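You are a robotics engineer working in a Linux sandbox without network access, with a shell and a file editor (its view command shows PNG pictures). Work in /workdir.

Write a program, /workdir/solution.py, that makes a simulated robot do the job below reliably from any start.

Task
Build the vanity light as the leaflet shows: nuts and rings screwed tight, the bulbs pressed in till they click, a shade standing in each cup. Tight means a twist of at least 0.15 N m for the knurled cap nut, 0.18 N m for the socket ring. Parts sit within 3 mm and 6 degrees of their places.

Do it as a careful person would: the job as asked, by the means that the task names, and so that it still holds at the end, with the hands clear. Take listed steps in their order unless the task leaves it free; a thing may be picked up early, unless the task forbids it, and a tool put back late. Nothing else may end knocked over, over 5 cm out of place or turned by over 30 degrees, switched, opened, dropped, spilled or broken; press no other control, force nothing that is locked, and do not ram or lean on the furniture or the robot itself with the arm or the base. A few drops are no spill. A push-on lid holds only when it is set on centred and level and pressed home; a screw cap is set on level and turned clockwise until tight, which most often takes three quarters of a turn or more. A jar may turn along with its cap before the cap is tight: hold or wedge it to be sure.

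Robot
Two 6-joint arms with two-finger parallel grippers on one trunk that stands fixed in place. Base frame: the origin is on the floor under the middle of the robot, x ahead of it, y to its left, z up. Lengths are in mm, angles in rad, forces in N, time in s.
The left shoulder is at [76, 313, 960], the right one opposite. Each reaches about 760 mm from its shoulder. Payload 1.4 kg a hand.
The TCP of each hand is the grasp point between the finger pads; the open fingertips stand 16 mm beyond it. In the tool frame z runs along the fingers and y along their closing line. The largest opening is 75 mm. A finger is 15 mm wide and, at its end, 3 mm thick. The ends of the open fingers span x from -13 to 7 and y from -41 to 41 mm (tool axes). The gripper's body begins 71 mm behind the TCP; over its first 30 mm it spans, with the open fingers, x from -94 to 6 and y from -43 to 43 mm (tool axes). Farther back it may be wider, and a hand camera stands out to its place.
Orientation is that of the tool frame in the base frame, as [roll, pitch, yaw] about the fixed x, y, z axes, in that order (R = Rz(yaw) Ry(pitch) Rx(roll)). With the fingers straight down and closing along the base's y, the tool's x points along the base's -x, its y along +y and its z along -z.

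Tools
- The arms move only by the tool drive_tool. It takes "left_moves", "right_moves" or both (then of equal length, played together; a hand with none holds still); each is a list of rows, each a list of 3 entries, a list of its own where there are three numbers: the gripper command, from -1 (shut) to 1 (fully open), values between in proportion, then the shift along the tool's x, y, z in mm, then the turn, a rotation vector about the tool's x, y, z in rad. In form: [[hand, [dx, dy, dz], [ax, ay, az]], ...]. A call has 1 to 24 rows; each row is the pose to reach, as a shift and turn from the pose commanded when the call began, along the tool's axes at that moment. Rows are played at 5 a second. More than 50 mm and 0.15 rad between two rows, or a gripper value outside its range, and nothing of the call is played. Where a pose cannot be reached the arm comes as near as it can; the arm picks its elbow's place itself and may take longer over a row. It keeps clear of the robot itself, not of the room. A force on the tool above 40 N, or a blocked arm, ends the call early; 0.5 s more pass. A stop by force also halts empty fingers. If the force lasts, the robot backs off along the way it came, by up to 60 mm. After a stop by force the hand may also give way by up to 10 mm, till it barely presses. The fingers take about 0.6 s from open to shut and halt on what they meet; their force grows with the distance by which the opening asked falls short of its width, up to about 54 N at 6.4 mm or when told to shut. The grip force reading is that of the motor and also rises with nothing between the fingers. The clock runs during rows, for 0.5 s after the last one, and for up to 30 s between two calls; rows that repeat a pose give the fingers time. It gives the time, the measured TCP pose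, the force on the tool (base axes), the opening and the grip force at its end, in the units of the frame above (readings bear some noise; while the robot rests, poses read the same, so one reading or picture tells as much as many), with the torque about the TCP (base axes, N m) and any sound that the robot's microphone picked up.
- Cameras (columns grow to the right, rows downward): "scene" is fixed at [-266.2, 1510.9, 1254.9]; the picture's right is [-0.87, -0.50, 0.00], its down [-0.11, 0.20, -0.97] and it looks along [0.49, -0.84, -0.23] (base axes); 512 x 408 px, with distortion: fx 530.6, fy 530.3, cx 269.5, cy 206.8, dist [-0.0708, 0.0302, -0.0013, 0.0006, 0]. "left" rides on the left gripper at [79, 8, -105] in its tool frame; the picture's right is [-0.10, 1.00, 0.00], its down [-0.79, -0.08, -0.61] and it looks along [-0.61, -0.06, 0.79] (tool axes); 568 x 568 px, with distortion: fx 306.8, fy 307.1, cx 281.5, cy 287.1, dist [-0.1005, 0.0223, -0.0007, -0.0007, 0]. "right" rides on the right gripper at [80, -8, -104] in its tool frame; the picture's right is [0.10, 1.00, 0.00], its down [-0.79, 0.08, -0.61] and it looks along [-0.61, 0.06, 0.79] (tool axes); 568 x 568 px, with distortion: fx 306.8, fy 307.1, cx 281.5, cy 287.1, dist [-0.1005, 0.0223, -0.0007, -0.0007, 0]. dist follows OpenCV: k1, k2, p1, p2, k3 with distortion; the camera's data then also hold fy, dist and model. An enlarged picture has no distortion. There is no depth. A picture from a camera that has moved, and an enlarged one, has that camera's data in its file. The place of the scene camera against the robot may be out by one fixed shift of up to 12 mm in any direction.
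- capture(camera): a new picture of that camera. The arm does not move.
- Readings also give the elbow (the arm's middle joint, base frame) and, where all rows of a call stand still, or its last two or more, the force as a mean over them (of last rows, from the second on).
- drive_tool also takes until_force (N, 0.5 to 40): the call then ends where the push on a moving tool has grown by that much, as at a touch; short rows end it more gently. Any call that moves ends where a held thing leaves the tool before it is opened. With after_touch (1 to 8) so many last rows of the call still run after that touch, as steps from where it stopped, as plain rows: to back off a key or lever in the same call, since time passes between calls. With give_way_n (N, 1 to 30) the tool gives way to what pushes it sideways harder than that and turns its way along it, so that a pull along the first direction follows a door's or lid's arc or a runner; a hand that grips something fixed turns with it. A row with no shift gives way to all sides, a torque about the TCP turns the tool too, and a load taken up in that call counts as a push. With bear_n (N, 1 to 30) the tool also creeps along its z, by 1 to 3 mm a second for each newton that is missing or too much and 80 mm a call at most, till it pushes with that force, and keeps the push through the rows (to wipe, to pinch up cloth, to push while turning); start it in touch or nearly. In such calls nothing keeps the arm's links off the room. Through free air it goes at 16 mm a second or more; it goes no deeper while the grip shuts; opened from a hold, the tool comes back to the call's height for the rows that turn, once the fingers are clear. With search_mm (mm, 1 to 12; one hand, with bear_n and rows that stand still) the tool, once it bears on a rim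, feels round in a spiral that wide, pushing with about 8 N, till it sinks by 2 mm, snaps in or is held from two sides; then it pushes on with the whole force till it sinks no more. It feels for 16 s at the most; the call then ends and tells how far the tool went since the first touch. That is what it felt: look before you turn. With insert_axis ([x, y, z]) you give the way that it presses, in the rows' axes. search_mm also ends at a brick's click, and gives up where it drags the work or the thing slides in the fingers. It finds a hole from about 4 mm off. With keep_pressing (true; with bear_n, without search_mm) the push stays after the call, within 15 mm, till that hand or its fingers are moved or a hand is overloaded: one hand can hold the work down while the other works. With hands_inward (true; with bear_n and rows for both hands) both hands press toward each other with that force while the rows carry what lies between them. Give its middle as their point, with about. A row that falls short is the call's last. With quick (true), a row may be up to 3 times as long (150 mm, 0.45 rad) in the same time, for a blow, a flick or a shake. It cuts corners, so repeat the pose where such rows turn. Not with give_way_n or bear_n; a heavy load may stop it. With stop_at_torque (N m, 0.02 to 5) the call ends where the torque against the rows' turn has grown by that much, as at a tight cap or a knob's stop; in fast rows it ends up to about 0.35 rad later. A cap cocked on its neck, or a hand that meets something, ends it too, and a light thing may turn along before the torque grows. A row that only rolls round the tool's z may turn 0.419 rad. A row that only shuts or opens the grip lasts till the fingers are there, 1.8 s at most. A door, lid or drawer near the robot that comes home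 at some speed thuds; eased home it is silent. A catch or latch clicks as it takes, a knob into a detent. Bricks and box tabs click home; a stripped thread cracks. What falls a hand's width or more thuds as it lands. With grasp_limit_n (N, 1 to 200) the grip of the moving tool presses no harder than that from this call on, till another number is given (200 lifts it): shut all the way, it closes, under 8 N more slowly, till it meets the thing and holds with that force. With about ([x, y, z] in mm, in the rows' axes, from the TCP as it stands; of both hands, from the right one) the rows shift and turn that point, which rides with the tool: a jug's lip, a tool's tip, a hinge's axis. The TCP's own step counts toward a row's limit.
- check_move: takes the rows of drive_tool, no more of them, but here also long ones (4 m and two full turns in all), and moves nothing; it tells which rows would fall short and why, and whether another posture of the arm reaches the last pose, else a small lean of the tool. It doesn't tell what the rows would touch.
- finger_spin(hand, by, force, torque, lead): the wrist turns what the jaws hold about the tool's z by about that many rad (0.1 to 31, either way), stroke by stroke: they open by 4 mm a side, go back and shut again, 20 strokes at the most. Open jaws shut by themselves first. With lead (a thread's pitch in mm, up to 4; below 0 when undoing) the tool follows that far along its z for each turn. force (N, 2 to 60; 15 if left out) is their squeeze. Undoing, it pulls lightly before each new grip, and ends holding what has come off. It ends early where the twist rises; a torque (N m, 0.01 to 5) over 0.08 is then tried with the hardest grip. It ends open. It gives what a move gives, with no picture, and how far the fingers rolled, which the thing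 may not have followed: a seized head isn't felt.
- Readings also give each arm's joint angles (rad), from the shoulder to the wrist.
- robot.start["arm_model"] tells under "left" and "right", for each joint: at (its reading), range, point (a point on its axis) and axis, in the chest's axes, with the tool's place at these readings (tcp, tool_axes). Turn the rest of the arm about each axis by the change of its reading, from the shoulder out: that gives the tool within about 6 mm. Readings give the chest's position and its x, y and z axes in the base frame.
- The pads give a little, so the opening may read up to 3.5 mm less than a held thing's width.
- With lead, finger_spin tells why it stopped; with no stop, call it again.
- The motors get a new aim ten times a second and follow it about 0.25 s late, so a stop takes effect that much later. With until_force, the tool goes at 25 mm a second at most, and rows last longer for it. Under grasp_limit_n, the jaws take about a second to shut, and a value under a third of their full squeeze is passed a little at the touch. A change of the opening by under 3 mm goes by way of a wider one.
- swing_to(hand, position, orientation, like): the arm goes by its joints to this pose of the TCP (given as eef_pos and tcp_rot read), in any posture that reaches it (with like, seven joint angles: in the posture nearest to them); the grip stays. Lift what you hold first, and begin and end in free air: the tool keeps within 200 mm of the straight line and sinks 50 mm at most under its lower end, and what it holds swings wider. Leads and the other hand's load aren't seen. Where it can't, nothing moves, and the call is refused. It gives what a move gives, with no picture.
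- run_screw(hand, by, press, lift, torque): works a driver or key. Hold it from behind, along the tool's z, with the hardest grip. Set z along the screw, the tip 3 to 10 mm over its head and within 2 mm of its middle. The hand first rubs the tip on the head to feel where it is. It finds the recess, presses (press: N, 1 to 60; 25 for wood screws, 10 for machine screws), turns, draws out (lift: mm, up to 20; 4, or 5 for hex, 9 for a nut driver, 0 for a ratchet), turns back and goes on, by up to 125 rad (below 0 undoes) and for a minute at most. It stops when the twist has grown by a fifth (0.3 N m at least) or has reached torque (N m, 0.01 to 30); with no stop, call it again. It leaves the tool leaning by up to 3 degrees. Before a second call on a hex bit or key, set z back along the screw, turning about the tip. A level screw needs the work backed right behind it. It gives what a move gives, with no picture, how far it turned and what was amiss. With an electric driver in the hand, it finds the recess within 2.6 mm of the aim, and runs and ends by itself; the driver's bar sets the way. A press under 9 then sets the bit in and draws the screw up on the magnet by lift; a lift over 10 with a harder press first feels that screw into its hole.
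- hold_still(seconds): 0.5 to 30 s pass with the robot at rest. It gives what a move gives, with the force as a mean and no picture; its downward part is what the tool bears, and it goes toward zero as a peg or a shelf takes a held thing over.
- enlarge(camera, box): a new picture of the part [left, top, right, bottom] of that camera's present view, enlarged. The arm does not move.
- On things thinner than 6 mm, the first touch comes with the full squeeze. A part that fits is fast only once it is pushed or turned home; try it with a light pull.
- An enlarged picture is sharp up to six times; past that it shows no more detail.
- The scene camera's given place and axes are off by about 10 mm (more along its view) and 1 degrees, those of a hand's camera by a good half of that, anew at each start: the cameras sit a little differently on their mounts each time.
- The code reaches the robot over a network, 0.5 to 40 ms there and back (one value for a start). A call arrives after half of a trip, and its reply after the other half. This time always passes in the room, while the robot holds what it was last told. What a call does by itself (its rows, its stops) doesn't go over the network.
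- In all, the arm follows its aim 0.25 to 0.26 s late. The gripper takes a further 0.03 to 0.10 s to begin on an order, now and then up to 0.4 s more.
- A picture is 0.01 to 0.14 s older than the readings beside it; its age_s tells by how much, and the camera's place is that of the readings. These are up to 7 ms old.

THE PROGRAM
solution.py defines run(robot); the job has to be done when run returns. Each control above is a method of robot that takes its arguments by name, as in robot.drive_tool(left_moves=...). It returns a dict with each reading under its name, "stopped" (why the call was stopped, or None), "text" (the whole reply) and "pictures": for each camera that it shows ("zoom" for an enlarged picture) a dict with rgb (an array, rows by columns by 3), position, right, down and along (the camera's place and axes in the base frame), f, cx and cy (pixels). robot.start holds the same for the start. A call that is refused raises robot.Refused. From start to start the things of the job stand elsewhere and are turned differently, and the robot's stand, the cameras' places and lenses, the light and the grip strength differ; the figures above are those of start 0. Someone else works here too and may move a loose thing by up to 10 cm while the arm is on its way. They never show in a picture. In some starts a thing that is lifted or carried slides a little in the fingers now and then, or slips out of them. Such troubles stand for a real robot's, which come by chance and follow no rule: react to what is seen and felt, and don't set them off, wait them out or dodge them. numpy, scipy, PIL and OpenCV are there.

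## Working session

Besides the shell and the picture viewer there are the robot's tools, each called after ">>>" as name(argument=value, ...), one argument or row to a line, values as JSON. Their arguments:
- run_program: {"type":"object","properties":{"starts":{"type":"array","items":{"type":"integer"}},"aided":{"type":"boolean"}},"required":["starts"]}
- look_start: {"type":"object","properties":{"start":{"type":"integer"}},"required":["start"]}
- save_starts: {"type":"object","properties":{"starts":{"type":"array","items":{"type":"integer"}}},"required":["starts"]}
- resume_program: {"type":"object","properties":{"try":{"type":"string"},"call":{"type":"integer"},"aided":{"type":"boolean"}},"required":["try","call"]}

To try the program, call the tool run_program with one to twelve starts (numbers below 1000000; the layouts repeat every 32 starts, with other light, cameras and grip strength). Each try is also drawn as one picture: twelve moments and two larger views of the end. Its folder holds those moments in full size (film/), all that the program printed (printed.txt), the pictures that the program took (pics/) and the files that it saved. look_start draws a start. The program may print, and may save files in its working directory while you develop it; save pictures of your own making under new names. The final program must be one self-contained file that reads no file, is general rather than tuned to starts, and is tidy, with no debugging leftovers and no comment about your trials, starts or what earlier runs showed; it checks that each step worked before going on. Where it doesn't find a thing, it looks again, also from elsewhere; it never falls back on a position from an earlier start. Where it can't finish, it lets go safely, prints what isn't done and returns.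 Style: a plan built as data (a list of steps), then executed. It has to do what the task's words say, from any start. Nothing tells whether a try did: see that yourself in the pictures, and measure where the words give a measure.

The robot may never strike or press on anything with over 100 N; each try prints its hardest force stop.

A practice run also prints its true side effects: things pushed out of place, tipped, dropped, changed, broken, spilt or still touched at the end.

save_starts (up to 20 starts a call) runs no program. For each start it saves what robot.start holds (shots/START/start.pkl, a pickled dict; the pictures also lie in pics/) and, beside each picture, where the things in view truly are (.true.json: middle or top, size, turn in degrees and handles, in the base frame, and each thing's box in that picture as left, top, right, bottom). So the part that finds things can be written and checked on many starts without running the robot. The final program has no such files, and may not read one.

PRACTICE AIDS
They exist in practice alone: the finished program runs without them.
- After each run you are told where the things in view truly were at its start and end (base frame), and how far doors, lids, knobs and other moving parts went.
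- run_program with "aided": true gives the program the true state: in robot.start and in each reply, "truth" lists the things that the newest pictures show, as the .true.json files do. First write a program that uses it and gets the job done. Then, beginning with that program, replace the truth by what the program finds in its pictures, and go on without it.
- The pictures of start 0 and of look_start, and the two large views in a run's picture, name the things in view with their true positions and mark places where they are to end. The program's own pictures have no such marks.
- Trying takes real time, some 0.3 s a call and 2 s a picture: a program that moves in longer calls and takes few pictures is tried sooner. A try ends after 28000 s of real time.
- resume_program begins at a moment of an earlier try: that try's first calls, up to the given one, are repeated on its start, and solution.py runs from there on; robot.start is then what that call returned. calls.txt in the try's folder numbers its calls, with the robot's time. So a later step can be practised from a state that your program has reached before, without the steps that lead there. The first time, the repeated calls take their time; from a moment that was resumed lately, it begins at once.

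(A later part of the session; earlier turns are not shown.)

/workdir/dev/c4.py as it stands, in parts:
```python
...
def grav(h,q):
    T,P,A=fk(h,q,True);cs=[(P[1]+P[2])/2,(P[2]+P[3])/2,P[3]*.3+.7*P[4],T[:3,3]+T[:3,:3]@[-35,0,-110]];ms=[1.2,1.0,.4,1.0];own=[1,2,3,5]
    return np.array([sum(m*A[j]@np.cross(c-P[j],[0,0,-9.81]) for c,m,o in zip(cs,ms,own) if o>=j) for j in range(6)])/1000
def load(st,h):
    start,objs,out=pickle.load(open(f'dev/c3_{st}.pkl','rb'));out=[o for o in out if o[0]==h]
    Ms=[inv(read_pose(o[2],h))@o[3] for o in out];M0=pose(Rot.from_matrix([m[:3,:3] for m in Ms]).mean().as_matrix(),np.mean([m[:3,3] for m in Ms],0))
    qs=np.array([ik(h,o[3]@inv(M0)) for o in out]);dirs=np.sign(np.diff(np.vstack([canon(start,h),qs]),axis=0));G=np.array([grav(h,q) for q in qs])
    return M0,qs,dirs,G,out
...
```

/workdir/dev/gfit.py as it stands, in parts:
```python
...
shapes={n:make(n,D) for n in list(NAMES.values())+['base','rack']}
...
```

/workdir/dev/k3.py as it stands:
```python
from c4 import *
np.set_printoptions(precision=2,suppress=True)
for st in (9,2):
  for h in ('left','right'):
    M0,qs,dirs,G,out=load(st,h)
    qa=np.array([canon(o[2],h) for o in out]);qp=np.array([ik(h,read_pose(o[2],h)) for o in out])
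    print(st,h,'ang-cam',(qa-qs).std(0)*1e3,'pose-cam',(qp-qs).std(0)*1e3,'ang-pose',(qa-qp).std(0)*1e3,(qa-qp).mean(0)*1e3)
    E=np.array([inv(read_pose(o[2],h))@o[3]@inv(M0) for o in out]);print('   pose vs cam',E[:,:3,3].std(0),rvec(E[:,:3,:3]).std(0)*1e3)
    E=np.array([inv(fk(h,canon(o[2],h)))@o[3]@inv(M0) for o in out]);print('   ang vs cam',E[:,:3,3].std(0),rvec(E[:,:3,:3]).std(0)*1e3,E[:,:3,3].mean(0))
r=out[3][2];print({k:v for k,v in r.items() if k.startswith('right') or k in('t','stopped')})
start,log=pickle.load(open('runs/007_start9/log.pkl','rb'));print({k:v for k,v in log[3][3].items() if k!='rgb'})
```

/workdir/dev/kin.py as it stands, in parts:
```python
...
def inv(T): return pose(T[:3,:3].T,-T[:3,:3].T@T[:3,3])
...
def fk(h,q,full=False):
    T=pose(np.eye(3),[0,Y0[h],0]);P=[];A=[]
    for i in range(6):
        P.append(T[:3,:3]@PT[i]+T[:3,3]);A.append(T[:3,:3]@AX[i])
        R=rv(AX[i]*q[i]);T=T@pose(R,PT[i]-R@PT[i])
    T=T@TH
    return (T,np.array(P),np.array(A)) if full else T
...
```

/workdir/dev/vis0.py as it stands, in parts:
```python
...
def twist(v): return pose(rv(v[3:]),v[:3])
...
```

```bash
cd /workdir; python3 dev/k3.py
```

```text
9 left ang-cam [0.63 0.87 1.61 1.05 0.61 0.76] pose-cam [0.56 0.88 1.59 1.26 0.71 1.06] ang-pose [0.64 0.88 1.5  1.36 0.88 1.01] [-0.03  0.31 -0.28  0.14 -0.07  0.04]
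   pose vs cam [0.31 0.2  0.21] [0.75 0.65 0.63]
   ang vs cam [0.43 0.28 0.3 ] [0.72 1.1  0.72] [ 0.01  0.05 -0.07]
9 right ang-cam [0.99 1.38 2.73 1.56 0.57 1.04] pose-cam [0.88 1.52 2.99 1.88 0.73 1.2 ] ang-pose [0.61 0.87 1.23 1.29 0.84 0.86] [-0.07  0.14 -0.64  0.45  0.29 -0.05]
   pose vs cam [0.31 0.52 0.23] [0.67 0.62 0.68]
   ang vs cam [0.38 0.64 0.33] [0.89 0.86 0.82] [ 0.05 -0.02  0.08]
2 left ang-cam [0.69 1.29 1.9  0.79 0.67 0.79] pose-cam [0.57 1.42 2.22 1.28 0.76 0.8 ] ang-pose [0.62 0.96 1.46 1.13 0.89 0.96] [-0.06 -0.05 -0.02  0.12  0.08  0.14]
   pose vs cam [0.28 0.18 0.2 ] [0.74 0.49 0.59]
   ang vs cam [0.43 0.28 0.34] [0.85 1.05 0.76] [-0.    0.02  0.03]
2 right ang-cam [1.26 2.16 2.84 1.76 0.67 1.29] pose-cam [1.13 2.03 3.32 2.07 0.66 1.17] ang-pose [0.66 0.99 1.4  1.07 0.88 0.93] [ 0.08  0.29 -0.53  0.28  0.02 -0.06]
   pose vs cam [0.37 0.58 0.38] [0.58 0.67 0.61]
   ang vs cam [0.42 0.57 0.46] [0.87 1.13 0.89] [0.06 0.03 0.01]
{'stopped': None, 't': 107.6, 'right_eef_pos': [493.8, -254.0, 900.6], 'right_tcp_rot': [3.127, 0.635, -1.675], 'right_contact_force': [-6.1, 0.1, -0.5], 'right_mean force': [-6.46, 0.57, -0.85], 'right_wrist_torque': [-0.06, 0.07, -0.03], 'right_grip_width': 74.7, 'right_finger_force': 0.1, 'right_joint angles': [-0.04, 0.642, 0.0, 1.316, 1.154, 0.937, -1.499], 'right_elbow': [239.5, -307.5, 1169.3]}
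{'position': array([419.8, 197.1, 966.6]), 'right': array([0.92, 0.39, 0.04]), 'down': array([ 0.07, -0.27,  0.96]), 'along': array([ 0.38, -0.88, -0.28]), 'f': 306.8, 'cx': 281.5, 'cy': 287.1, 'fy': 307.1, 'dist': array([-0.1 ,  0.02, -0.  , -0.  ,  0.  ]), 'model': 'radial', 'age_s': 0.023}
```

```bash
mkdir -p /workdir/dev/src; cd /workdir/dev/src; cat > a_geometry.py <<'E'
"""Builds the three-lamp vanity light.

The hand cameras find the parts by the outlines of their known shapes. One
Kalman filter holds the poses of all things together with the errors of both
arms, so every picture also calibrates the robot. The job itself is the list
PLAN at the end. Lengths are in mm, angles in rad, forces in N.
"""
from collections import namedtuple

import cv2
import numpy as np
from scipy.spatial import ConvexHull
from scipy.spatial.transform import Rotation

cv2.setNumThreads(1)

TABLE_HEIGHT = 740.0
AHEAD, LEFT, UP = np.eye(3)


class Trouble(Exception):
    """A step did not go as planned; it may work when tried again."""


# --------------------------------------------------------------------------
# Poses and twists
# --------------------------------------------------------------------------

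def turn(vector):
    """Rotation matrices of rotation vectors."""
    vector = np.array(vector, float)
    matrices = Rotation.from_rotvec(vector.reshape(-1, 3)).as_matrix()
    return matrices.reshape(vector.shape[:-1] + (3, 3))


def about(axis, angle):
    return turn(np.multiply.outer(angle, axis))


def pose(position=(0, 0, 0), rotation=np.eye(3)):
    count = np.broadcast_shapes(np.shape(position)[:-1], np.shape(rotation)[:-2])
    result = np.zeros(count + (4, 4))
    result[..., :3, :3] = rotation
    result[..., :3, 3] = position
    result[..., 3, 3] = 1
    return result


def inverse(frame):
    rotation = np.swapaxes(frame[..., :3, :3], -1, -2)
    return pose(-(rotation @ frame[..., :3, 3:])[..., 0], rotation)


def carry(frame, points):
    """Points of a frame (or of a stack of frames) in its parent's axes."""
    moved = points @ np.swapaxes(frame[..., :3, :3], -1, -2)
    return moved + (frame[:3, 3] if frame.ndim == 2 else frame[..., None, :3, 3])


def shifted(frame, shift):
    return pose(shift) @ frame


def twisted(twist):
    """The pose reached by a shift and a rotation vector."""
    return pose(twist[..., :3], turn(twist[..., 3:]))


def twist_of(frame):
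    return np.r_[frame[:3, 3], Rotation.from_matrix(frame[:3, :3]).as_rotvec()]


def adjoint(frame):
    """Maps twists in a frame's axes to twists in its parent's axes."""
    rotation = frame[:3, :3]
    result = np.zeros((6, 6))
    result[:3, :3] = result[3:, 3:] = rotation
    result[:3, 3:] = np.cross(frame[:3, 3], rotation.T).T
    return result


def length(vectors):
    return np.sqrt(np.einsum('...i,...i', vectors, vectors))


def unit(vectors):
    return vectors / (length(vectors)[..., None] + 1e-12)


def tool_axes(heading, tilt, lean=0.0):
    """Fingers down, tilted outward along the heading, then leant to a side."""
    return about(UP, heading) @ about(AHEAD, lean) @ about(-LEFT, tilt) @ np.diag([-1.0, 1.0, -1.0])


# --------------------------------------------------------------------------
# Arm geometry. Joints: base yaw, shoulder, elbow, wrist pitch, swing, roll.
# --------------------------------------------------------------------------

SHOULDER_OUT, UPPER_ARM, FOREARM, WRIST_DROP = 20.0, 264.0, np.array([245.0, 0.0, 60.0]), 74.0
WRIST_TO_TCP = np.array([44.0, 0.0, 166.3])
STRAIGHT_ELBOW = -np.arctan2(FOREARM[0], FOREARM[2])
JOINT_LOW = np.array([-1.9, -1.45, STRAIGHT_ELBOW + 0.16, -3.04, -1.47, -2.0])
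JOINT_HIGH = np.array([1.9, 1.95, 1.35, -0.1, 1.47, 2.0])
DOWNWARD = np.diag([-1.0, 1.0, -1.0])


def chain(joints):
    """Tool pose and each joint's point and axis, seen from the arm's mount."""
    q = np.moveaxis(np.asarray(joints), -1, 0)
    plane = about(UP, q[0])
    upper, fore, wrist = plane @ about(LEFT, np.cumsum(q[1:4], 0))
    swung = wrist @ about(AHEAD, q[4])
    axes = swung @ about(UP, q[5]) @ DOWNWARD
    shoulder = plane[..., 0] * SHOULDER_OUT
    elbow = shoulder + upper[..., 2] * UPPER_ARM
    knuckle = elbow + fore @ FOREARM
    centre = knuckle - wrist[..., 2] * WRIST_DROP
    points = np.stack([0 * shoulder, shoulder, elbow, knuckle, centre, centre], -2)
    hinges = np.stack([plane[..., 2]] + [plane[..., 1]] * 3 + [wrist[..., 0], swung[..., 2]], -2)
    return pose(centre + axes @ WRIST_TO_TCP, axes), points, hinges


def joint_twists(joints):
    """The tool's twist for a unit turn of each joint, seen from the mount."""
    _, points, hinges = chain(joints)
    return np.vstack([np.cross(points, hinges).T, hinges.T])


def joints_for(tool):
    """Joints for tool poses seen from the mount; out of reach, the elbow is straight."""
    axes = tool[..., :3, :3]
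    centre = tool[..., :3, 3] - axes @ WRIST_TO_TCP
    yaw = np.arctan2(centre[..., 1], centre[..., 0])
    wrist = about(UP, -yaw) @ axes @ DOWNWARD
    pitch = np.arctan2(wrist[..., 0, 2], wrist[..., 2, 2])
    swing = -np.arcsin(np.clip(wrist[..., 1, 2], -1, 1))
    roll = np.arctan2(wrist[..., 1, 0], wrist[..., 1, 1])
    out = length(centre[..., :2]) - SHOULDER_OUT + WRIST_DROP * np.sin(pitch)
    up = centre[..., 2] + WRIST_DROP * np.cos(pitch)
    fore = length(FOREARM)
    bend = np.arccos(np.clip((out ** 2 + up ** 2 - UPPER_ARM ** 2 - fore ** 2) / (2 * UPPER_ARM * fore), -1, 1))
    shoulder = np.arctan2(out, up) - np.arctan2(fore * np.sin(bend), UPPER_ARM + fore * np.cos(bend))
    elbow = bend + STRAIGHT_ELBOW
    return np.stack([yaw, shoulder, elbow, pitch - shoulder - elbow, swing, roll], -1)


def joint_room(joints):
    """How far the joints are from the nearest limit; negative beyond it."""
    return np.minimum(joints - JOINT_LOW, JOINT_HIGH - joints).min(-1)


def gravity_torques(joints):
    """The torques (N m) that the arm's own weight puts on its joints."""
    tool, points, hinges = chain(joints)
    hand = tool[..., :3, 3] + tool[..., :3, :3] @ [-35.0, 0.0, -110.0]
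    links = [(1, 1.2, points[..., 1:3, :].mean(-2)), (2, 1.0, points[..., 2:4, :].mean(-2)),
             (3, 0.4, points[..., 3:5, :].mean(-2)), (5, 1.0, hand)]
    torques = 0
    for last_joint, mass, centre in links:
        moments = np.cross(centre[..., None, :] - points, -0.00981 * mass * UP)
        torques = torques + (moments * hinges).sum(-1) * (np.arange(6) <= last_joint)
    return torques
E
cd /workdir; python3 - <<'E'
import sys,pickle
sys.path.insert(0,'dev')
import kin
exec(open('dev/src/a_geometry.py').read())
q=np.random.default_rng(0).uniform(-1,1,(5,6))*[1,.5,.5,.5,1,1.5]+[0,.5,0,-1,0,0]
T=chain(q)[0];print(np.abs(np.array([kin.fk('left',x) for x in q])-shifted(T,[60,300,960])).max(),np.abs(joints_for(T)-q).max())
from c4 import grav
print(gravity_torques(q)[0],grav('left',q[0]))
start,log=pickle.load(open('runs/008_start2/log.pkl','rb'))
for l in log[:4]: print(l[0],l[1],{k:v for k,v in l[3].items() if k!='rgb'},l[3]['rgb'].shape)
E
```

```text
3.410605131648481e-13 6.661338147750939e-16
[ 0.    7.71  5.64  1.36  0.03 -0.08] [ 0.    7.77  5.7   1.42  0.03 -0.08]
d left {'position': array([  71.7,  698.1, 1156.5]), 'right': array([-0.93, -0.36,  0.  ]), 'down': array([-0.11,  0.3 , -0.95]), 'along': array([ 0.34, -0.89, -0.32]), 'f': 2321.6, 'cx': 969.8, 'cy': 51.8, 'age_s': 0.024} (410, 512, 3)
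d left {'position': array([  71.7,  698.1, 1156.5]), 'right': array([-0.93, -0.36,  0.  ]), 'down': array([-0.11,  0.3 , -0.95]), 'along': array([ 0.34, -0.89, -0.32]), 'f': 1063.7, 'cx': 570.5, 'cy': 251.3, 'age_s': 0.054} (410, 512, 3)
e left {'position': array([  71.7,  698.1, 1156.5]), 'right': array([-0.93, -0.36,  0.  ]), 'down': array([-0.11,  0.3 , -0.95]), 'along': array([ 0.34, -0.89, -0.32]), 'f': 2321.6, 'cx': 948.1, 'cy': 31.7, 'age_s': 0.042} (410, 512, 3)
e left {'position': array([  71.7,  698.1, 1156.5]), 'right': array([-0.93, -0.36,  0.  ]), 'down': array([-0.11,  0.3 , -0.95]), 'along': array([ 0.34, -0.89, -0.32]), 'f': 1066.3, 'cx': 546.0, 'cy': 257.2, 'age_s': 0.048} (410, 512, 3)
```

```bash
cd /workdir/dev/src; cat > b_shapes.py <<'E'


# --------------------------------------------------------------------------
# Shapes: solids for clearance and for what hides what, edges for the cameras
# --------------------------------------------------------------------------

SKIN = 0.4  # an edge point is not hidden by the solid that it lies on


class Tube:
    """An upright cylinder, hollow if it has a bore."""

    def __init__(self, radius, low, high, bore=-np.inf, at=(0, 0)):
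        self.radius, self.low, self.high, self.bore, self.at = radius, low, high, bore, np.array(at)

    def distance(self, points):
        radial = length(points[..., :2] - self.at)
        side = np.maximum(radial - self.radius, self.bore - radial)
        end = np.maximum(points[..., 2] - self.high, self.low - points[..., 2])
        return np.hypot(np.maximum(side, 0), np.maximum(end, 0)) + np.minimum(np.maximum(side, end), 0)

    def hides(self, points, eye):
        sight = eye - points + 1e-9
        ends = (np.array([[self.low + SKIN], [self.high - SKIN]]) - points[:, 2]) / sight[:, 2]
        enter, leave = np.maximum(ends.min(0), 0), np.minimum(ends.max(0), 1)
        start, way = points[:, :2] - self.at, sight[:, :2]
        nearest = np.clip(-(start * way).sum(1) / (way * way).sum(1), enter, leave)
        radial = length(start + np.array([enter, leave, nearest])[..., None] * way)
        return (enter < leave) & (radial[2] < self.radius - SKIN) & (radial.max(0) > self.bore + SKIN)


class Hull:
    """The convex solid around some corners."""

    def __init__(self, corners):
        planes = np.unique(ConvexHull(corners).equations.round(5) + 0.0, axis=0)
        self.normals, self.offsets = planes[:, :3], planes[:, 3]

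    def distance(self, points):
        outside = points @ self.normals.T + self.offsets
        return length(np.maximum(outside, 0)) + np.minimum(outside.max(-1), 0)

    def hides(self, points, eye):
        closing = (eye - points) @ self.normals.T + 1e-9
        crossing = -(points @ self.normals.T + self.offsets + SKIN) / closing
        return np.where(closing < 0, crossing, 0).max(1).clip(0) < np.where(closing > 0, crossing, 1).min(1).clip(None, 1)


def corners_of(low, high):
    return np.stack(np.meshgrid(*zip(low, high), indexing='ij'), -1).reshape(8, 3).astype(float)


class Shape:
    """A body made of solids, with sample points on the edges that it shows."""

    def __init__(self):
        self.solids = []
        self.points = np.zeros((0, 3))
        self.tangents = np.zeros((0, 3))
        self.walls = np.zeros((0, 5))  # round walls: x, y, z, radius, upward slope of the normal

    def edge(self, points, tangents):
        self.points = np.vstack([self.points, points])
        self.tangents = np.vstack([self.tangents, np.broadcast_to(tangents, points.shape)])
        return self

    def line(self, start, end, count):
        way = np.subtract(end, start, dtype=float)
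        return self.edge(start + np.outer((np.arange(count) + 0.5) / count, way), unit(way))

    def circle(self, radius, z, x=0, count=32):
        spokes = about(UP, (np.arange(count) + 0.5) * 2 * np.pi / count)
        return self.edge(spokes[..., 0] * radius + [x, 0, z], spokes[..., 1])

    def wall(self, radius, low, high, x=0, count=10):
        heights = low + (high - low) * (np.arange(count) + 0.5) / count
        self.walls = np.vstack([self.walls, [(x, 0, z, radius, 0) for z in heights]])
        return self

    def dome(self, radius, low, rise, count=10):
        angles = (np.arange(count) + 0.5) / count * 1.45
        rows = [(0, 0, low + rise * np.sin(a), radius * np.cos(a), radius / rise * np.tan(a)) for a in angles]
        self.walls = np.vstack([self.walls, rows])
        return self.solid(Tube(radius * 0.8, low - 1, low + rise * 0.9))

    def solid(self, solid):
        self.solids.append(solid)
        return self

    def tube(self, radius, bore, height):
        self.circle(radius, height).circle(bore, height).circle(radius, 0).wall(radius, 0, height)
        return self.solid(Tube(radius, 0, height, bore))

    def box(self, half_x, half_y, low, high, counts):
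        corners = corners_of((-half_x, -half_y, low), (half_x, half_y, high))
        for step, count in zip((4, 2, 1), counts):
            for i in range(8):
                if not i & step:
                    self.line(corners[i], corners[i + step], count)
        return self.solid(Hull(corners))

    def edges(self, eye):
        """Points and tangents of the edges and outlines, as seen from the eye."""
        centres, radius, slope = self.walls[:, :3], self.walls[:, 3], self.walls[:, 4]
        sight = eye - centres
        cosine = (radius - slope * sight[:, 2]) / length(sight[:, :2])
        points, tangents = [self.points], [self.tangents]
        for side in (1, -1):
            angle = np.arctan2(sight[:, 1], sight[:, 0]) + side * np.arccos(np.clip(cosine, -1, 1))
            spokes = np.c_[np.cos(angle), np.sin(angle), 0 * angle]
            rim = centres + spokes * radius[:, None]
            grazed = np.abs(cosine) < 1
            points.append(rim[grazed])
            tangents.append(unit(np.cross(spokes + np.outer(slope, UP), rim - eye))[grazed])
        return np.vstack(points), np.vstack(tangents)

    def bounds(self):
        """Middle and radius of a ball around the shape."""
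        points = np.vstack([self.points, self.walls[:, :3]])
        middle = (points.min(0) + points.max(0)) / 2
        return middle, length(points - middle).max() + 4

    def distance(self, points):
        return np.min([solid.distance(points) for solid in self.solids], 0)

    def hides(self, points, eye):
        return np.any([solid.hides(points, eye) for solid in self.solids], 0)


SOCKETS, STUDS = (-110.0, 0.0, 110.0), (-55.0, 55.0)
PAN_TOP, STUD_TOP, SOCKET_TOP = 29.1, 49.5, 91.4
BAR_THICKNESS, SLEEVE_HEIGHT, CUP_FLOOR, TONGUE = 8.8, 19.7, 3.8, 12.3


def base_shape():
    base = Shape().box(182, 34, 0, 11.4, (36, 10, 2)).box(159.7, 24.45, 11.4, PAN_TOP, (36, 8, 3))
    for x in SOCKETS:
        base.solid(Tube(10.45, PAN_TOP, SOCKET_TOP, at=(x, 0)))
        base.wall(10.4, PAN_TOP, 57, x, 8).wall(10.45, 81, SOCKET_TOP, x, 6)
        base.circle(10.45, SOCKET_TOP, x).circle(10.45, 81, x, 20)
        for side in (-1, 1):
            base.line((x - 6.2, side * 2.7, SOCKET_TOP), (x + 6.2, side * 2.7, SOCKET_TOP), 4)
            base.line((x + side * 6.2, -2.7, SOCKET_TOP), (x + side * 6.2, 2.7, SOCKET_TOP), 2)
    for x in STUDS:
        base.solid(Tube(2.85, PAN_TOP, STUD_TOP, at=(x, 0))).wall(2.85, PAN_TOP, STUD_TOP, x, 8)
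    return base


def bar_shape():
    bar = Shape().box(165, 28, 0, BAR_THICKNESS, (36, 10, 2))
    for x in SOCKETS:
        bar.circle(11.2, BAR_THICKNESS, x)
    for x in STUDS:
        bar.circle(3.8, BAR_THICKNESS, x, 10)
    return bar


def bulb_shape():
    bulb = Shape().box(6.3, 2.2, 0, TONGUE, (6, 3, 7)).solid(Tube(7.8, TONGUE, 45.9))
    bulb.circle(7.86, TONGUE, count=20).circle(7.7, 21, count=20).wall(7.86, TONGUE, 21, count=4)
    return bulb.wall(7.64, 21, 45.9).dome(7.64, 45.9, 7.4, 7)


def table_shape():
    """The table top; its origin is the middle of the near edge."""
    table = Shape().solid(Hull(corners_of((0, -340, -45), (900, 340, 0))))
    return table.line((0, -330, 0), (0, 330, 0), 120).line((0, 340, 0), (500, 340, 0), 30).line(
        (0, -340, 0), (500, -340, 0), 30)


def leaflet_shape():
    """The leaflet on its stand; its origin is the middle of the lower edge."""
    profile = [(0, 0), (140, 270), (330, 270), (330, 0)]
    leaflet = Shape().solid(Hull([(x, y, z) for x, z in profile for y in (-208, 208)]))
    for y in (-204, 204):
        leaflet.line((0, y, 0), (140, y, 270), 30).line((330, y, 0), (330, y, 270), 2)
    return leaflet


SHAPES = {
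    'base': base_shape(),
    'table': table_shape(),
    'leaflet': leaflet_shape(),
    'rack': Shape().box(78, 14.9, 0, 12.8, (24, 8, 3)),
    'bar': bar_shape(),
    'nut': Shape().circle(11.4, 0).wall(11.4, 0, 12.4).solid(Tube(11.4, 0, 12.4)).dome(11.4, 12.4, 6.9, 14),
    'sleeve': Shape().tube(14.9, 11.26, SLEEVE_HEIGHT),
    'cup': Shape().tube(28.45, 26.3, 15.85).circle(11.3, CUP_FLOOR).solid(Tube(28, 0, CUP_FLOOR, 11.3)),
    'ring': Shape().tube(16.15, 10.83, 25.6),
    'bulb': bulb_shape(),
    'shade': Shape().tube(24.54, 20.8, 84.6),
}
BOUNDS = {kind: shape.bounds() for kind, shape in SHAPES.items()}

# A finger in tool axes, level by level: z, x of its back edge, thickness.
FINGER = np.array([(16, -5, 3), (11, -10, 3.6), (5, -15, 4.8), (-2, -22, 6.6), (-10, -29, 9), (-19, -37, 12),
                   (-29, -45, 16), (-40, -59, 21), (-52, -88, 25), (-64, -95, 25)], float)
FINGER_FRONT = 7.0
PINCH = np.array([-1.0, 0.0, 8.0])  # where the axis of a held part crosses the pads
FULL_OPENING = 75.0


def hand_balls():
    """Balls that fill a hand: x, y, z, radius, and the side of the finger they move with."""
    balls = []
    for z, back, thickness in FINGER:
        along = np.linspace(back, FINGER_FRONT, int((FINGER_FRONT - back) / 14) + 3)
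        for side in (-1, 1):
            balls += [(x, side * thickness, z, 0, side) for x in along]
            balls += [(x, 0, z, 0, side) for x in (back, FINGER_FRONT)]
    balls += [(x, y, -83, 15, 0) for x in np.linspace(-82, -6, 5) for y in np.linspace(-31, 31, 4)]
    balls += [(-44, 0, z, 35, 0) for z in (-110, -140, -170)]
    balls += [(x, 0, -112, 7, 0) for x in (0, 15, 30, 45, 60)]
    return np.array(balls + [(81, 0, -108, 20, 0)], float)


HAND_BALLS = hand_balls()
FINGERTIPS = HAND_BALLS[:, 2] > 0


def hand_shape(opening):
    """The solids of a hand that can block a camera's view."""
    hand = Shape().solid(Hull(corners_of((-97, -46, -100), (9, 46, -62)))).solid(Tube(36, -240, -90, at=(-44, 0)))
    for side in (-1, 1):
        hand.solid(Hull([(x, side * (opening / 2 + y), z + 1.5) for z, back, thickness in FINGER[[0, 7, 9]]
                         for x in (back - 2, FINGER_FRONT + 2) for y in (0.5, thickness + 2)]))
    return hand
E
cat > c_vision.py <<'E'


# --------------------------------------------------------------------------
# Pictures: fitting a known shape to the edges in one view
# --------------------------------------------------------------------------

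Outline = namedtuple('Outline', 'points pixels normals motion')
Sighting = namedtuple('Sighting', 'pose information gradient quality count')


class View:
    """A hand camera's picture, with the state of its arm at that moment."""

    def __init__(self, picture, arm):
        self.arm, self.joints, self.opening = arm, arm.joints, arm.opening
        self.rgb = np.asarray(picture['rgb'], np.uint8)
        self.size = np.array(self.rgb.shape[1::-1])
        self.focal = np.array([picture['f'], picture.get('fy', picture['f'])])
        self.centre = np.array([picture['cx'], picture['cy']])
        self.distortion = np.array(picture.get('dist', np.zeros(5)), float)
        self.forget()

    def forget(self):
        self.fields, self.smooth = {}, None

    def project(self, points):
        """Pixels of points given in the camera's axes."""
        depth = np.maximum(points[..., 2], 1)
        x, y = points[..., 0] / depth, points[..., 1] / depth
        k1, k2, p1, p2, _ = self.distortion
        square = np.minimum(x * x + y * y, 3)
        gain = 1 + square * (k1 + k2 * square)
        bent = [x * gain + 2 * p1 * x * y + p2 * (square + 2 * x * x),
                y * gain + 2 * p2 * x * y + p1 * (square + 2 * y * y)]
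        return np.stack(bent, -1) * self.focal + self.centre

    def contains(self, points, margin=5):
        pixels = self.project(points)
        return (points[..., 2] > 25) & ((pixels > margin) & (pixels < self.size - 1 - margin)).all(-1)

    def field(self, blur):
        """Edge direction at each pixel as a double angle; clear edges have length 1."""
        level = max(0, round(2 * np.log2(blur)))
        if level not in self.fields:
            blur = 2 ** (level / 2)
            image = cv2.GaussianBlur(self.rgb.astype(np.float32), (0, 0), blur) * np.float32(blur / 8)
            across, down = cv2.Sobel(image, -1, 1, 0), cv2.Sobel(image, -1, 0, 1)
            xx, xy, yy = (np.einsum('ijk,ijk->ij', a, b) for a, b in ((across, across), (across, down), (down, down)))
            self.fields[level] = np.dstack([xx - yy, 2 * xy]) / (xx + yy + 50)[..., None]
        return self.fields[level]

    def agreement(self, pixels, normals, blur):
        """From -1 to 1: how well the picture's edges run across these normals."""
        column, row = np.moveaxis(np.clip(pixels + 0.5, 0, self.size - 1).astype(int), -1, 0)
        found = self.field(blur)[row, column]
        x, y = normals[..., 0], normals[..., 1]
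        return found[..., 0] * (x * x - y * y) + found[..., 1] * 2 * x * y

    def nearest_edges(self, outline, reach):
        """Offset along each normal to the likeliest edge, and that edge's contrast."""
        if self.smooth is None:
            self.smooth = cv2.GaussianBlur(self.rgb.astype(np.float32), (0, 0), 0.8)
        steps = np.arange(-reach - 1, reach + 1.01, 0.5)
        normals = outline.normals[:, None]
        probes = outline.pixels[:, None] + steps[:, None] * normals
        profile = sum(cv2.remap(self.smooth, np.float32(probes + side * normals[..., ::-1] * [-1, 1]), None,
                                cv2.INTER_LINEAR, borderMode=cv2.BORDER_REPLICATE) for side in (-1, 0, 1)) / 3
        slope = length(profile[:, 2:] - profile[:, :-2])
        middle, steps = slope[:, 1:-1], steps[2:-2]
        peaks = (middle >= slope[:, :-2]) & (middle > slope[:, 2:])
        merit = peaks * middle / (middle + 15) * np.exp(-0.5 * (steps / (0.6 * reach)) ** 2)
        rows, best = np.arange(len(merit)), merit.argmax(1)
        before, peak, after = (slope[rows, best + i] for i in range(3))
        offsets = steps[best] + 0.25 * (before - after) / np.minimum(before - 2 * peak + after, -1e-6)
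        found = merit[rows, best] > 0
        return np.where(found, offsets, 0), peak * found

    def outline(self, shape, seen, blockers):
        """The visible edges of a shape whose pose in the camera's axes is `seen`.

        `motion` tells how far each edge moves along its normal for a twist of the shape.
        """
        eye = inverse(seen)[:3, 3]
        points, tangents = shape.edges(eye)
        shown = self.contains(carry(seen, points))
        points, tangents = points[shown], tangents[shown]
        shown = ~shape.hides(points, eye)
        for other, from_camera in blockers:
            shown &= ~other.hides(carry(from_camera @ seen, points), from_camera[:3, 3])
        points, tangents = points[shown], tangents[shown]
        pixels = self.project(carry(seen, points))
        slopes = np.stack([self.project(carry(seen, points + 0.01 * axis)) - pixels for axis in np.eye(3)], -1) / 0.01
        normals = unit(np.einsum('nij,nj->ni', slopes, tangents))[:, ::-1] * [-1, 1]
        shift = np.einsum('ni,nij->nj', normals, slopes)
        return Outline(points, pixels, normals, np.c_[shift, np.cross(points, shift)])


FEWEST_EDGES = 16


def search_coarsely(view, shape, seen, spread, blockers, budget):
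    """Tries ever finer grids of poses within three times the spread's columns."""
    while True:
        outline = view.outline(shape, seen, blockers)
        if len(outline.points) < FEWEST_EDGES:
            return seen
        spread = spread @ np.linalg.svd(outline.motion @ spread, full_matrices=False)[2].T
        sizes = np.percentile(np.abs(outline.motion @ spread), 92, axis=0) + 1e-9
        if sizes.max() < 1:
            return seen
        step = 2.0
        while np.prod(2 * np.round(3 * sizes / step) + 1) > budget:
            step *= 1.15
        counts = np.round(3 * sizes / step)
        grid = np.stack(np.meshgrid(*[np.arange(-n, n + 1) for n in counts]), -1).reshape(-1, 6) * step / sizes
        grid = grid[length(grid) < 3.6]
        few = slice(None, None, len(outline.points) // 130 + 1)
        trials = seen @ twisted(grid @ spread.T)
        merit = np.concatenate([
            view.agreement(view.project(carry(some, outline.points[few])), outline.normals[few], step / 2).mean(1)
            for some in np.array_split(trials, len(trials) // 1000 + 1)])
        seen = trials[np.argmax(merit - 0.006 * length(grid) ** 2)]
        spread = spread * np.minimum(0.7, 0.33 * step / sizes)


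def track(view, shape, expected, covariance, blockers, budget=5000):
    """The pose near the expected one that fits the picture best; None if too little shows."""
    covariance = covariance + 1e-10 * np.eye(6)
    seen = search_coarsely(view, shape, expected, np.linalg.cholesky(covariance), blockers, budget)
    for reach in (4, 3, 3, 2, 2):
        outline = view.outline(shape, seen, blockers)
        count = len(outline.points)
        if count < FEWEST_EDGES:
            return None
        offsets, contrast = view.nearest_edges(outline, reach)
        noise = 0.3 + 0.06 * np.median(length(outline.motion[:, :3]))
        trust = contrast / (contrast + 12) / noise ** 2 / np.sqrt(count)
        pull = twist_of(inverse(seen) @ expected)
        step = np.zeros(6)
        for _ in range(4):
            weights = trust / (1 + ((offsets - outline.motion @ step) / (noise + reach / 8)) ** 2)
            information = outline.motion.T @ (outline.motion * weights[:, None])
            gradient = outline.motion.T @ (weights * offsets)
            step = np.linalg.solve(np.eye(6) + covariance @ information, covariance @ gradient + pull)
        seen = seen @ twisted(step)
    missed = offsets - outline.motion @ step
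    on_edge = view.agreement(outline.pixels + offsets[:, None] * outline.normals, outline.normals, 1)
    quality = np.mean(on_edge * (np.abs(missed) < 0.5 + 2 * noise) * (contrast > 0))
    return Sighting(seen, information, gradient - information @ step, quality, count)
E
cat > d_belief.py <<'E'


# --------------------------------------------------------------------------
# What is believed: a Kalman filter over the poses of things and the arms' errors
# --------------------------------------------------------------------------

class Belief:
    def __init__(self):
        self.covariance = np.zeros((0, 0))
        self.members = []

    def enrol(self, member, size):
        """Adds unknowns that belong to a member and returns their place."""
        known = len(self.covariance)
        self.covariance = np.pad(self.covariance, (0, size))
        self.members.append(member)
        return slice(known, known + size)

    def renew(self, block, covariance, keep=0.0):
        """Forgets what was known about a block, but for the part to keep."""
        self.covariance[block] *= keep
        self.covariance[:, block] *= keep
        self.covariance[block, block] += (1 - keep ** 2) * covariance

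    def relation(self, camera, thing):
        """A thing's pose in a camera's axes, and how its twist depends on the unknowns."""
        sensitivity = adjoint(inverse(thing.pose())) @ (thing.sensitivity() - camera.sensitivity())
        return inverse(camera.pose()) @ thing.pose(), sensitivity

    def learn(self, camera, thing, sighting):
        taken = np.zeros(len(self.covariance))
        for _ in range(3):
            expected, sensitivity = self.relation(camera, thing)
            shared = self.covariance @ sensitivity.T
            gain = shared @ np.linalg.inv(np.eye(6) + sighting.information @ sensitivity @ shared)
            surprise = twist_of(inverse(expected) @ sighting.pose) + sensitivity @ taken
            step = gain @ (sighting.information @ surprise + sighting.gradient) - taken
            for member in self.members:
                member.absorb(step[member.block])
            taken += step
        self.covariance -= gain @ sighting.information @ shared.T
        self.covariance = (self.covariance + self.covariance.T) / 2


class Frame:
    """An uncertain pose that stands in the room or rides on a parent."""

    def __init__(self, belief, where, spread, parent=None):
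        self.belief = belief
        self.block = belief.enrol(self, 6)
        self.put(where, spread, parent)

    def put(self, where, spread, parent=None, axes=None):
        """Sets the pose anew; the spread is that of a twist in `axes`, upright ones by default."""
        self.parent = parent
        self.anchor = inverse(parent.pose()) @ where if parent else where
        root = adjoint(inverse(where) @ (pose(where[:3, 3]) if axes is None else axes)) * spread
        self.belief.renew(self.block, root @ root.T)

    def pose(self):
        return self.parent.pose() @ self.anchor if self.parent else self.anchor

    def sensitivity(self):
        """The twist in the room for a unit change of each unknown."""
        result = self.parent.sensitivity() if self.parent else np.zeros((6, len(self.belief.covariance)))
        result[:, self.block] += adjoint(self.pose())
        return result

    def absorb(self, step):
        self.anchor = self.anchor @ twisted(step)


def on_table(shift, yaw=0.002):
    """The spread of a thing that rests on a level surface."""
    return np.array([shift, shift, 0.1, 0.002, 0.002, yaw])


class Thing(Frame):
    def __init__(self, belief, kind, where, spread, parent=None):
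        super().__init__(belief, where, spread, parent)
        self.kind, self.shape = kind, SHAPES[kind]
        self.radius = BOUNDS[kind][1]
        self.fitted = False

    def middle(self):
        return carry(self.pose(), BOUNDS[self.kind][0])
E
```

```text
(no output)
```

```bash
cd /workdir/dev/src; cat > e_arm.py <<'E'


# --------------------------------------------------------------------------
# One arm: where it truly is, and how to move it in spite of its friction
# --------------------------------------------------------------------------

OFFSET_SPREAD = np.array([0.015, 0.015, 0.015, 0.04, 0.04, 0.04])
SAG_SPREAD = np.array([0.001, 0.002, 0.002, 0.007, 0.007, 0.007])  # rad per N m
WOBBLE_SPREAD = np.array([0.0011, 0.0013, 0.0016, 0.002, 0.002, 0.002])  # play and reading noise
FRICTION_LAG = np.array([[5, 21, 14, 15, 11, 11], [-5, -28, -19, -15, -11, -11]]) / 1000  # rising, falling
STIFFNESS = np.array([80, 80, 80, 10, 10, 10])  # N m per rad
ROW_SHIFT, ROW_TURN, ROWS_PER_CALL = 48.0, 0.145, 24


def spaced(waypoints, pace):
    """Joints along a path, one set a row, at most `pace` mm apart and slower at both ends."""
    waypoints = np.array(waypoints)
    fine = np.vstack([waypoints[:1]] + [np.linspace(a, b, 9)[1:] for a, b in zip(waypoints, waypoints[1:])])
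    shifts, turns = row_sizes(chain(fine)[0])
    travel = np.r_[0, np.cumsum(np.maximum(shifts, turns * ROW_SHIFT / ROW_TURN) + 1e-9)]
    rows = int(travel[-1] / pace) + 2
    speed = np.minimum(1, np.minimum(np.arange(rows) + 1, rows - np.arange(rows)) / 2)
    marks = np.cumsum(speed) / speed.sum() * travel[-1]
    return np.array([np.interp(marks, travel, column) for column in fine.T]).T


def row_sizes(tools):
    steps = inverse(tools[:-1]) @ tools[1:]
    return length(steps[:, :3, 3]), Rotation.from_matrix(steps[:, :3, :3]).magnitude()


class Arm:
    """`joints` are as read and `aim` as commanded; `pose` is the tool's believed true pose."""

    def __init__(self, robot, side, belief):
        self.robot, self.side, self.belief = robot, side, belief
        self.sign = 1 if side == 'left' else -1
        self.given_mount = pose((60, 300 * self.sign, 960))
        self.mount = Frame(belief, self.given_mount, (12, 7, 7, 0.01, 0.014, 0.003))
        self.block = belief.enrol(self, 18)
        self.errors = np.zeros((3, 6))  # offset, sag and wobble of each joint
        belief.renew(self.block, np.diag(np.r_[OFFSET_SPREAD, SAG_SPREAD, WOBBLE_SPREAD] ** 2))
        self.joints, self.opening = self.read_joints(robot.start), robot.start[side + '_grip_width']
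        self.aim, self.grip, self.lag = self.joints, FULL_OPENING, FRICTION_LAG.copy()
        self.held = None
        picture = robot.start['pictures'][side]
        axes = Rotation.from_matrix(np.c_[picture['right'], picture['down'], picture['along']]).as_matrix()
        lens = self.pose() @ inverse(self.given_pose(self.joints)) @ pose(picture['position'], axes)
        self.camera = Frame(belief, lens, (4, 4, 10, 0.006, 0.006, 0.006), self, lens)

    # Where the arm is

    def given_pose(self, joints):
        return self.given_mount @ chain(joints)[0]

    def true_joints(self, joints):
        offset, sag, wobble = self.errors
        return joints + offset + sag * gravity_torques(joints) + wobble

    def pose(self, joints=None):
        return self.mount.pose() @ chain(self.true_joints(self.joints if joints is None else joints))[0]

    def solve(self, tool):
        """The joint readings at which the tool truly has this pose."""
        true = joints_for(inverse(self.mount.pose()) @ tool)
        guess = 2 * true - self.true_joints(true)
        return guess + true - self.true_joints(guess)

    def twists(self):
        return adjoint(self.mount.pose()) @ joint_twists(self.true_joints(self.joints))

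    def sensitivity(self):
        result, twists = self.mount.sensitivity(), self.twists()
        result[:, self.block] += np.hstack([twists, twists * gravity_torques(self.joints), twists])
        return result

    def absorb(self, step):
        self.errors += step.reshape(3, 6)

    def read_joints(self, reply):
        """The joints that fit both the angle readings and the pose reading."""
        angles = np.array(reply[self.side + '_joint angles'])[[0, 1, 3, 4, 5, 6]]
        joints = (angles - np.array([0, 0, 1, 1, 1, 0]) * np.pi / 2) * [-self.sign, 1, 1, 1, self.sign, self.sign]
        axes = Rotation.from_euler('xyz', reply[self.side + '_tcp_rot']).as_matrix()
        tool, scale = chain(joints)[0], np.repeat([0.003, 1], 3)
        miss = twist_of(inverse(self.given_mount @ tool) @ pose(reply[self.side + '_eef_pos'], axes)) * scale
        slopes = scale[:, None] * (adjoint(inverse(tool)) @ joint_twists(joints))
        return joints + np.linalg.solve(slopes.T @ slopes + np.eye(6), slopes.T @ miss)

    def assume(self, joints, opening):
        """Takes the arm to be at these joints; the farther it went, the more its wobble changed."""
        keep = 0.85 * np.exp(-length(joints - self.joints) / 0.3)
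        self.belief.renew(slice(self.block.stop - 6, self.block.stop), np.diag(WOBBLE_SPREAD ** 2), keep)
        self.errors[2] *= keep
        self.joints, self.opening = joints, opening

    def note(self, reply):
        self.assume(self.read_joints(reply), reply[self.side + '_grip_width'])
        self.reply = reply

    # How it moves

    def swing(self, joints):
        """A free move that also makes the commanded pose known again."""
        tool = self.given_pose(joints)
        self.robot.swing_to(hand=self.side, position=tool[:3, 3].tolist(),
                            orientation=Rotation.from_matrix(tool[:3, :3]).as_euler('xyz').tolist())
        self.aim = joints
        self.note(self.robot.hold_still(seconds=0.8))

    def drive(self, aims, **options):
        """Commands these joints, a row each, with the present grip."""
        aims = np.vstack([self.aim, aims])
        aims[:, 2] = np.maximum(aims[:, 2], STRAIGHT_ELBOW + 0.05)
        shifts, turns = row_sizes(chain(aims)[0])
        pieces = np.maximum(shifts / ROW_SHIFT, turns / ROW_TURN).astype(int) + 1
        aims = np.vstack([np.linspace(a, b, n + 1)[1:] for a, b, n in zip(aims, aims[1:], pieces)])
        for some in np.array_split(aims, (len(aims) - 1) // ROWS_PER_CALL + 1):
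            steps = [twist_of(step) for step in inverse(chain(self.aim)[0]) @ chain(some)[0]]
            rows = [[2 * self.grip / FULL_OPENING - 1, step[:3].tolist(), step[3:].tolist()] for step in steps]
            reply = self.robot.drive_tool(**{self.side + '_moves': rows}, **options)
            self.note(reply)
            self.aim = some[-1]
            if reply['stopped']:
                self.aim = self.joints
                raise Trouble(f'the {self.side} arm was stopped: {reply["stopped"]}')

    def follow(self, path, free=True):
        """Makes the readings follow these joints by leading each joint by its friction lag."""
        aim, at, way, aims = self.aim, self.joints, np.zeros(6), []
        for joints in path:
            moving = np.abs(joints - at) > 0.0003
            way = np.where(moving, np.sign(joints - at), way)
            aim = np.where(moving, joints + np.where(way > 0, *self.lag), aim)
            at = np.where(moving, joints, at)
            aims.append(aim)
        self.drive(aims + aims[-1:])
        if free:
            lag = np.clip(self.aim - self.joints, *np.sort([0.3 * FRICTION_LAG, 1.8 * FRICTION_LAG], 0))
            self.lag = np.where([way > 0, way < 0], lag, self.lag)

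    def go(self, waypoints, pace=36.0, free=True):
        self.follow(spaced([self.joints] + list(waypoints), pace), free)

    def set_grip(self, opening, force=None):
        self.grip = float(np.clip(opening, 0, FULL_OPENING))
        self.drive([self.aim], **({'grasp_limit_n': force} if force else {}))

    # What it sees

    def picture(self):
        return View(self.robot.capture(camera=self.side)['pictures'][self.side], self)

    def close_up(self, wide, point, span):
        """An enlarged picture of `span` mm around a point; `wide` is any full view of this camera."""
        seen = carry(inverse(self.camera.pose()), point)
        half = np.clip(wide.focal[0] * span / 2 / length(seen), wide.size[0] / 12, wide.size[0] / 2 - 1)
        middle = np.clip(wide.project(seen), half, wide.size - half)
        box = np.r_[middle - half, middle + half].round().tolist()
        return View(self.robot.enlarge(camera=self.side, box=box)['pictures']['zoom'], self)
E
cat > f_scene.py <<'E'


# --------------------------------------------------------------------------
# The scene: all things and both arms, what a picture says of them, and what is in the way
# --------------------------------------------------------------------------

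GOOD_FIT = 0.4
ROBOT_BODY = Hull(corners_of((-200, -500, 0), (135, 500, 895)))


class Scene:
    def __init__(self, robot):
        self.belief = Belief()
        self.arms = [Arm(robot, side, self.belief) for side in ('left', 'right')]
        self.things = []
        self.base = None

    def add(self, kind, where, spread, parent=None):
        self.things.append(Thing(self.belief, kind, where, spread, parent))
        return self.things[-1]

    def other(self, arm):
        return self.arms[arm is self.arms[0]]

    def blockers(self, view, middle, radius, leave_out=()):
        """The shapes that may hide a ball from the camera, each with the camera's pose in its axes."""
        camera = view.arm.camera.pose()
        eye, sight = camera[:3, 3], middle - camera[:3, 3]
        found = [(hand_shape(arm.opening), inverse(arm.pose()) @ camera) for arm in self.arms]
        for thing in self.things:
            centre = thing.middle()
            share = np.clip((centre - eye) @ sight / (sight @ sight), 0, 1)
            near = length(eye + share * sight - centre) < thing.radius + radius
            if near and thing not in leave_out and thing.kind != 'table':
                found.append((thing.shape, inverse(thing.pose()) @ camera))
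        return found

    def sight(self, view, thing, budget=5000):
        expected, sensitivity = self.belief.relation(view.arm.camera, thing)
        covariance = sensitivity @ self.belief.covariance @ sensitivity.T
        blockers = self.blockers(view, thing.middle(), thing.radius, [thing])
        return track(view, thing.shape, expected, covariance, blockers, budget)

    def observe(self, view, things, budget=5000):
        """Learns from one picture; returns how well each thing fitted that should show in it."""
        fits = {}
        for thing in things:
            sighting = self.sight(view, thing, budget)
            if sighting:
                fits[thing] = sighting.quality
                if sighting.quality > GOOD_FIT:
                    self.belief.learn(view.arm.camera, thing, sighting)
        view.forget()
        return fits
E
cat > ../build.py <<'E'
import sys,glob
src=''.join(open(f).read() for f in sorted(glob.glob('/workdir/dev/src/*.py')))
open('/workdir/dev/lib.py','w').write(src)
if len(sys.argv)>1:
    extra=''.join('\n\n'+open(f).read() for f in sys.argv[1:] if f!='-')
    open('/workdir/solution.py','w').write(src+extra)
E
cat > ../x_survey.py <<'E'
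import pickle
VIEWS=[(-60,0,-.5,.7,450),(-40,30,-1.3,.5,380),(-50,60,.1,.45,330),(-20,-20,-.8,.85,300),(-170,40,.45,.25,330),(-150,230,0,.25,340),(70,260,0,.65,370),(-70,260,-1.3,.5,360),(-10,200,-.7,.45,330)]
def viewpoint(arm,target,heading,slant,distance):
    axes=tool_axes(heading,slant-.21);way=tool_axes(heading,slant)[:,2]
    for d in distance*np.array([1,.9,1.1,.8,1.2,1.35]):
        T=pose(target-d*way-axes@[80,0,-105],axes);q=arm.solve(T)
        if joint_room(q)>.05 and T[2,3]>900 and T[0,3]>170: return q
def run(robot):
    s=Scene(robot);log=[];tr=robot.start['truth'][0]['centre'];b=np.array([tr[0]+220,tr[1],740])
    for arm in s.arms:
        for i,(x,y,a,sl,d) in enumerate(VIEWS):
            q=viewpoint(arm,(b if i else np.array([560,-40,740]))+[x,y*arm.sign,0],a*arm.sign,sl,d)
            if q is None: print('skip',arm.side,i);continue
            if i==0: arm.swing(q)
            else: arm.go([q])
            c=robot.capture(camera=arm.side);log.append((arm.side,i,arm.reply,c['pictures'][arm.side],c.get('truth'),q,arm.aim))
        arm.go([arm.solve(pose([300,450*arm.sign,1020],tool_axes(0,.2)))])
    pickle.dump((robot.start,log),open('log.pkl','wb'))
E
cd /workdir; python3 dev/build.py dev/x_survey.py; python3 - <<'E'
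import pickle
exec(open('solution.py').read())
class R: pass
for st in (1,2,14):
    r=R();r.start=pickle.load(open(f'shots/{st}/start.pkl','rb'));s=Scene(r)
    b=np.array({1:[490,16,740],2:[540,-80,740],14:[640,-30,740]}[st])
    for arm in s.arms:
        for i,(x,y,a,sl,d) in enumerate(VIEWS):
            q=viewpoint(arm,(b if i else np.array([560,-40,740]))+[x,y*arm.sign,0],a*arm.sign,sl,d)
            print(None if q is None else arm.pose(q)[:3,3].astype(int),end=' ')
        print()
print(arm.camera.anchor.round(2),len(HAND_BALLS))
E
```

```text
Traceback (most recent call last):
  File "<stdin>", line 5, in <module>
  File "<string>", line 798, in __init__
  File "<string>", line 673, in __init__
TypeError: Frame.__init__() takes from 4 to 5 positional arguments but 6 were given
```

```bash
cd /workdir; python3 - <<'E'
p='dev/src/d_belief.py';s=open(p).read()
s=s.replace("""    def __init__(self, belief, where, spread, parent=None):
        self.belief = belief
        self.block = belief.enrol(self, 6)
        self.put(where, spread, parent)""","""    def __init__(self, belief, where, spread, parent=None, axes=None):
        self.belief = belief
        self.block = belief.enrol(self, 6)
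        self.put(where, spread, parent, axes)""")
open(p,'w').write(s)
E
python3 dev/build.py dev/x_survey.py; cat > dev/t5.py <<'E'
import pickle
exec(open('solution.py').read())
class R: pass
for st in (1,2,14):
    r=R();r.start=pickle.load(open(f'shots/{st}/start.pkl','rb'));s=Scene(r)
    b=np.array({1:[490,16,740],2:[540,-80,740],14:[640,-30,740]}[st])
    for arm in s.arms:
        for i,(x,y,a,sl,d) in enumerate(VIEWS):
            q=viewpoint(arm,(b if i else np.array([560,-40,740]))+[x,y*arm.sign,0],a*arm.sign,sl,d)
            print(None if q is None else arm.pose(q)[:3,3].astype(int),end=' ')
        print()
print(arm.camera.anchor.round(2),len(HAND_BALLS))
E
python3 dev/t5.py
```

```text
[ 350   41 1029] [429 118 995] [399  71 954] [401  66 901] [322  57 958] [340 246 967] [453 276 973] [402 339 978] [448 242 954] 
[ 350 -121 1029] [429 -86 995] [399 -39 954] [401 -34 901] [322 -25 958] [ 340 -214  967] [ 453 -244  973] [ 402 -307  978] [ 448 -210  954] 
[ 350   41 1029] None None [451 -29 901] None [390 150 967] [503 180 973] [452 243 978] [498 146 954] 
[ 350 -121 1029] [ 484 -165  962] [ 449 -135  954] [ 451 -130  901] [ 372 -121  958] [ 390 -310  967] [ 503 -340  973] [ 456 -386  946] [ 498 -306  954] 
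[ 350   41 1029] None None [551  20 901] None None None None None 
[ 350 -121 1029] None None [551 -80 901] None [ 506 -260  901] None None None 
[[ 1.0000e-01 -7.9000e-01 -6.1000e-01  7.8620e+01]
 [ 1.0000e+00  8.0000e-02  6.0000e-02 -9.2100e+00]
 [-0.0000e+00 -6.1000e-01  7.9000e-01 -1.0585e+02]
 [ 0.0000e+00  0.0000e+00  0.0000e+00  1.0000e+00]] 187
```

```bash
cd /workdir; cat > dev/x_survey.py <<'E'
import pickle
VIEWS=[(-60,0,-.5,.7,450),(-40,30,-1.3,.5,380),(-50,60,.1,.45,330),(-20,-20,-.8,.85,300),(-170,40,.45,.25,330),(-150,230,0,.25,340),(70,260,0,.65,370),(-70,260,-1.3,.5,360),(-10,200,-.7,.45,330)]
def grid(*ranges): return [a.ravel() for a in np.meshgrid(*ranges,indexing='ij')]
def viewpoint(arm,target,heading,slant,distance):
    a,b,c=grid(np.linspace(-.6,.6,9),np.linspace(-.1,.5,7),np.linspace(-.2,.3,6))
    axes=tool_axes(heading+a,slant+b-.21);way=tool_axes(heading+a,slant+b)[...,2]
    T=pose(target-(distance*(1+c))[:,None]*way-axes@[80,0,-105],axes);q=arm.solve(T)
    cost=a*a+2*b*b+4*c*c+100*~((joint_room(q)>.05)&(T[:,2,3]>900)&(T[:,0,3]>170))
    if cost.min()<100: return q[cost.argmin()]
def run(robot):
    s=Scene(robot);log=[];tr=robot.start['truth'][0]['centre'];b=np.array([tr[0]+220,tr[1],740])
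    for arm in s.arms:
        for i,(x,y,a,sl,d) in enumerate(VIEWS):
            q=viewpoint(arm,(b if i else np.array([560,-40,740]))+[x,y*arm.sign,0],a*arm.sign,sl,d)
            if q is None: print('skip',arm.side,i);continue
            if i==0: arm.swing(q)
            else: arm.go([q])
            c=robot.capture(camera=arm.side);log.append((arm.side,i,arm.reply,c['pictures'][arm.side],c.get('truth'),q,arm.aim))
        arm.go([arm.solve(pose([300,450*arm.sign,1020],tool_axes(0,.2)))])
    pickle.dump((robot.start,log),open('log.pkl','wb'))
E
python3 dev/build.py dev/x_survey.py;python3 dev/t5.py | head -6
```

```text
[ 350   41 1029] [429 118 995] [399  71 954] [401  66 901] [322  57 958] [340 246 967] [453 276 973] [402 339 978] [448 242 954] 
[ 350 -121 1029] [429 -86 995] [399 -39 954] [401 -34 901] [322 -25 958] [ 340 -214  967] [ 453 -244  973] [ 402 -307  978] [ 448 -210  954] 
[ 350   41 1029] [473  46 986] [428 -26 949] [451 -29 901] [362 -43 926] [390 150 967] [503 180 973] [452 243 978] [498 146 954] 
[ 350 -121 1029] [ 473 -206  986] [ 449 -135  954] [ 451 -130  901] [ 372 -121  958] [ 390 -310  967] [ 503 -340  973] [ 443 -400  978] [ 498 -306  954] 
[ 350   41 1029] [532 105 975] [507  21 941] [551  20 901] [444   2 924] [467 200 966] [580 230 961] [541 293 940] [566 223 941] 
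[ 350 -121 1029] [ 549 -173  975] [528 -93 949] [551 -80 901] [462 -66 926] [ 467 -260  966] [ 580 -290  961] [ 533 -370  932] [ 566 -283  941] 
```

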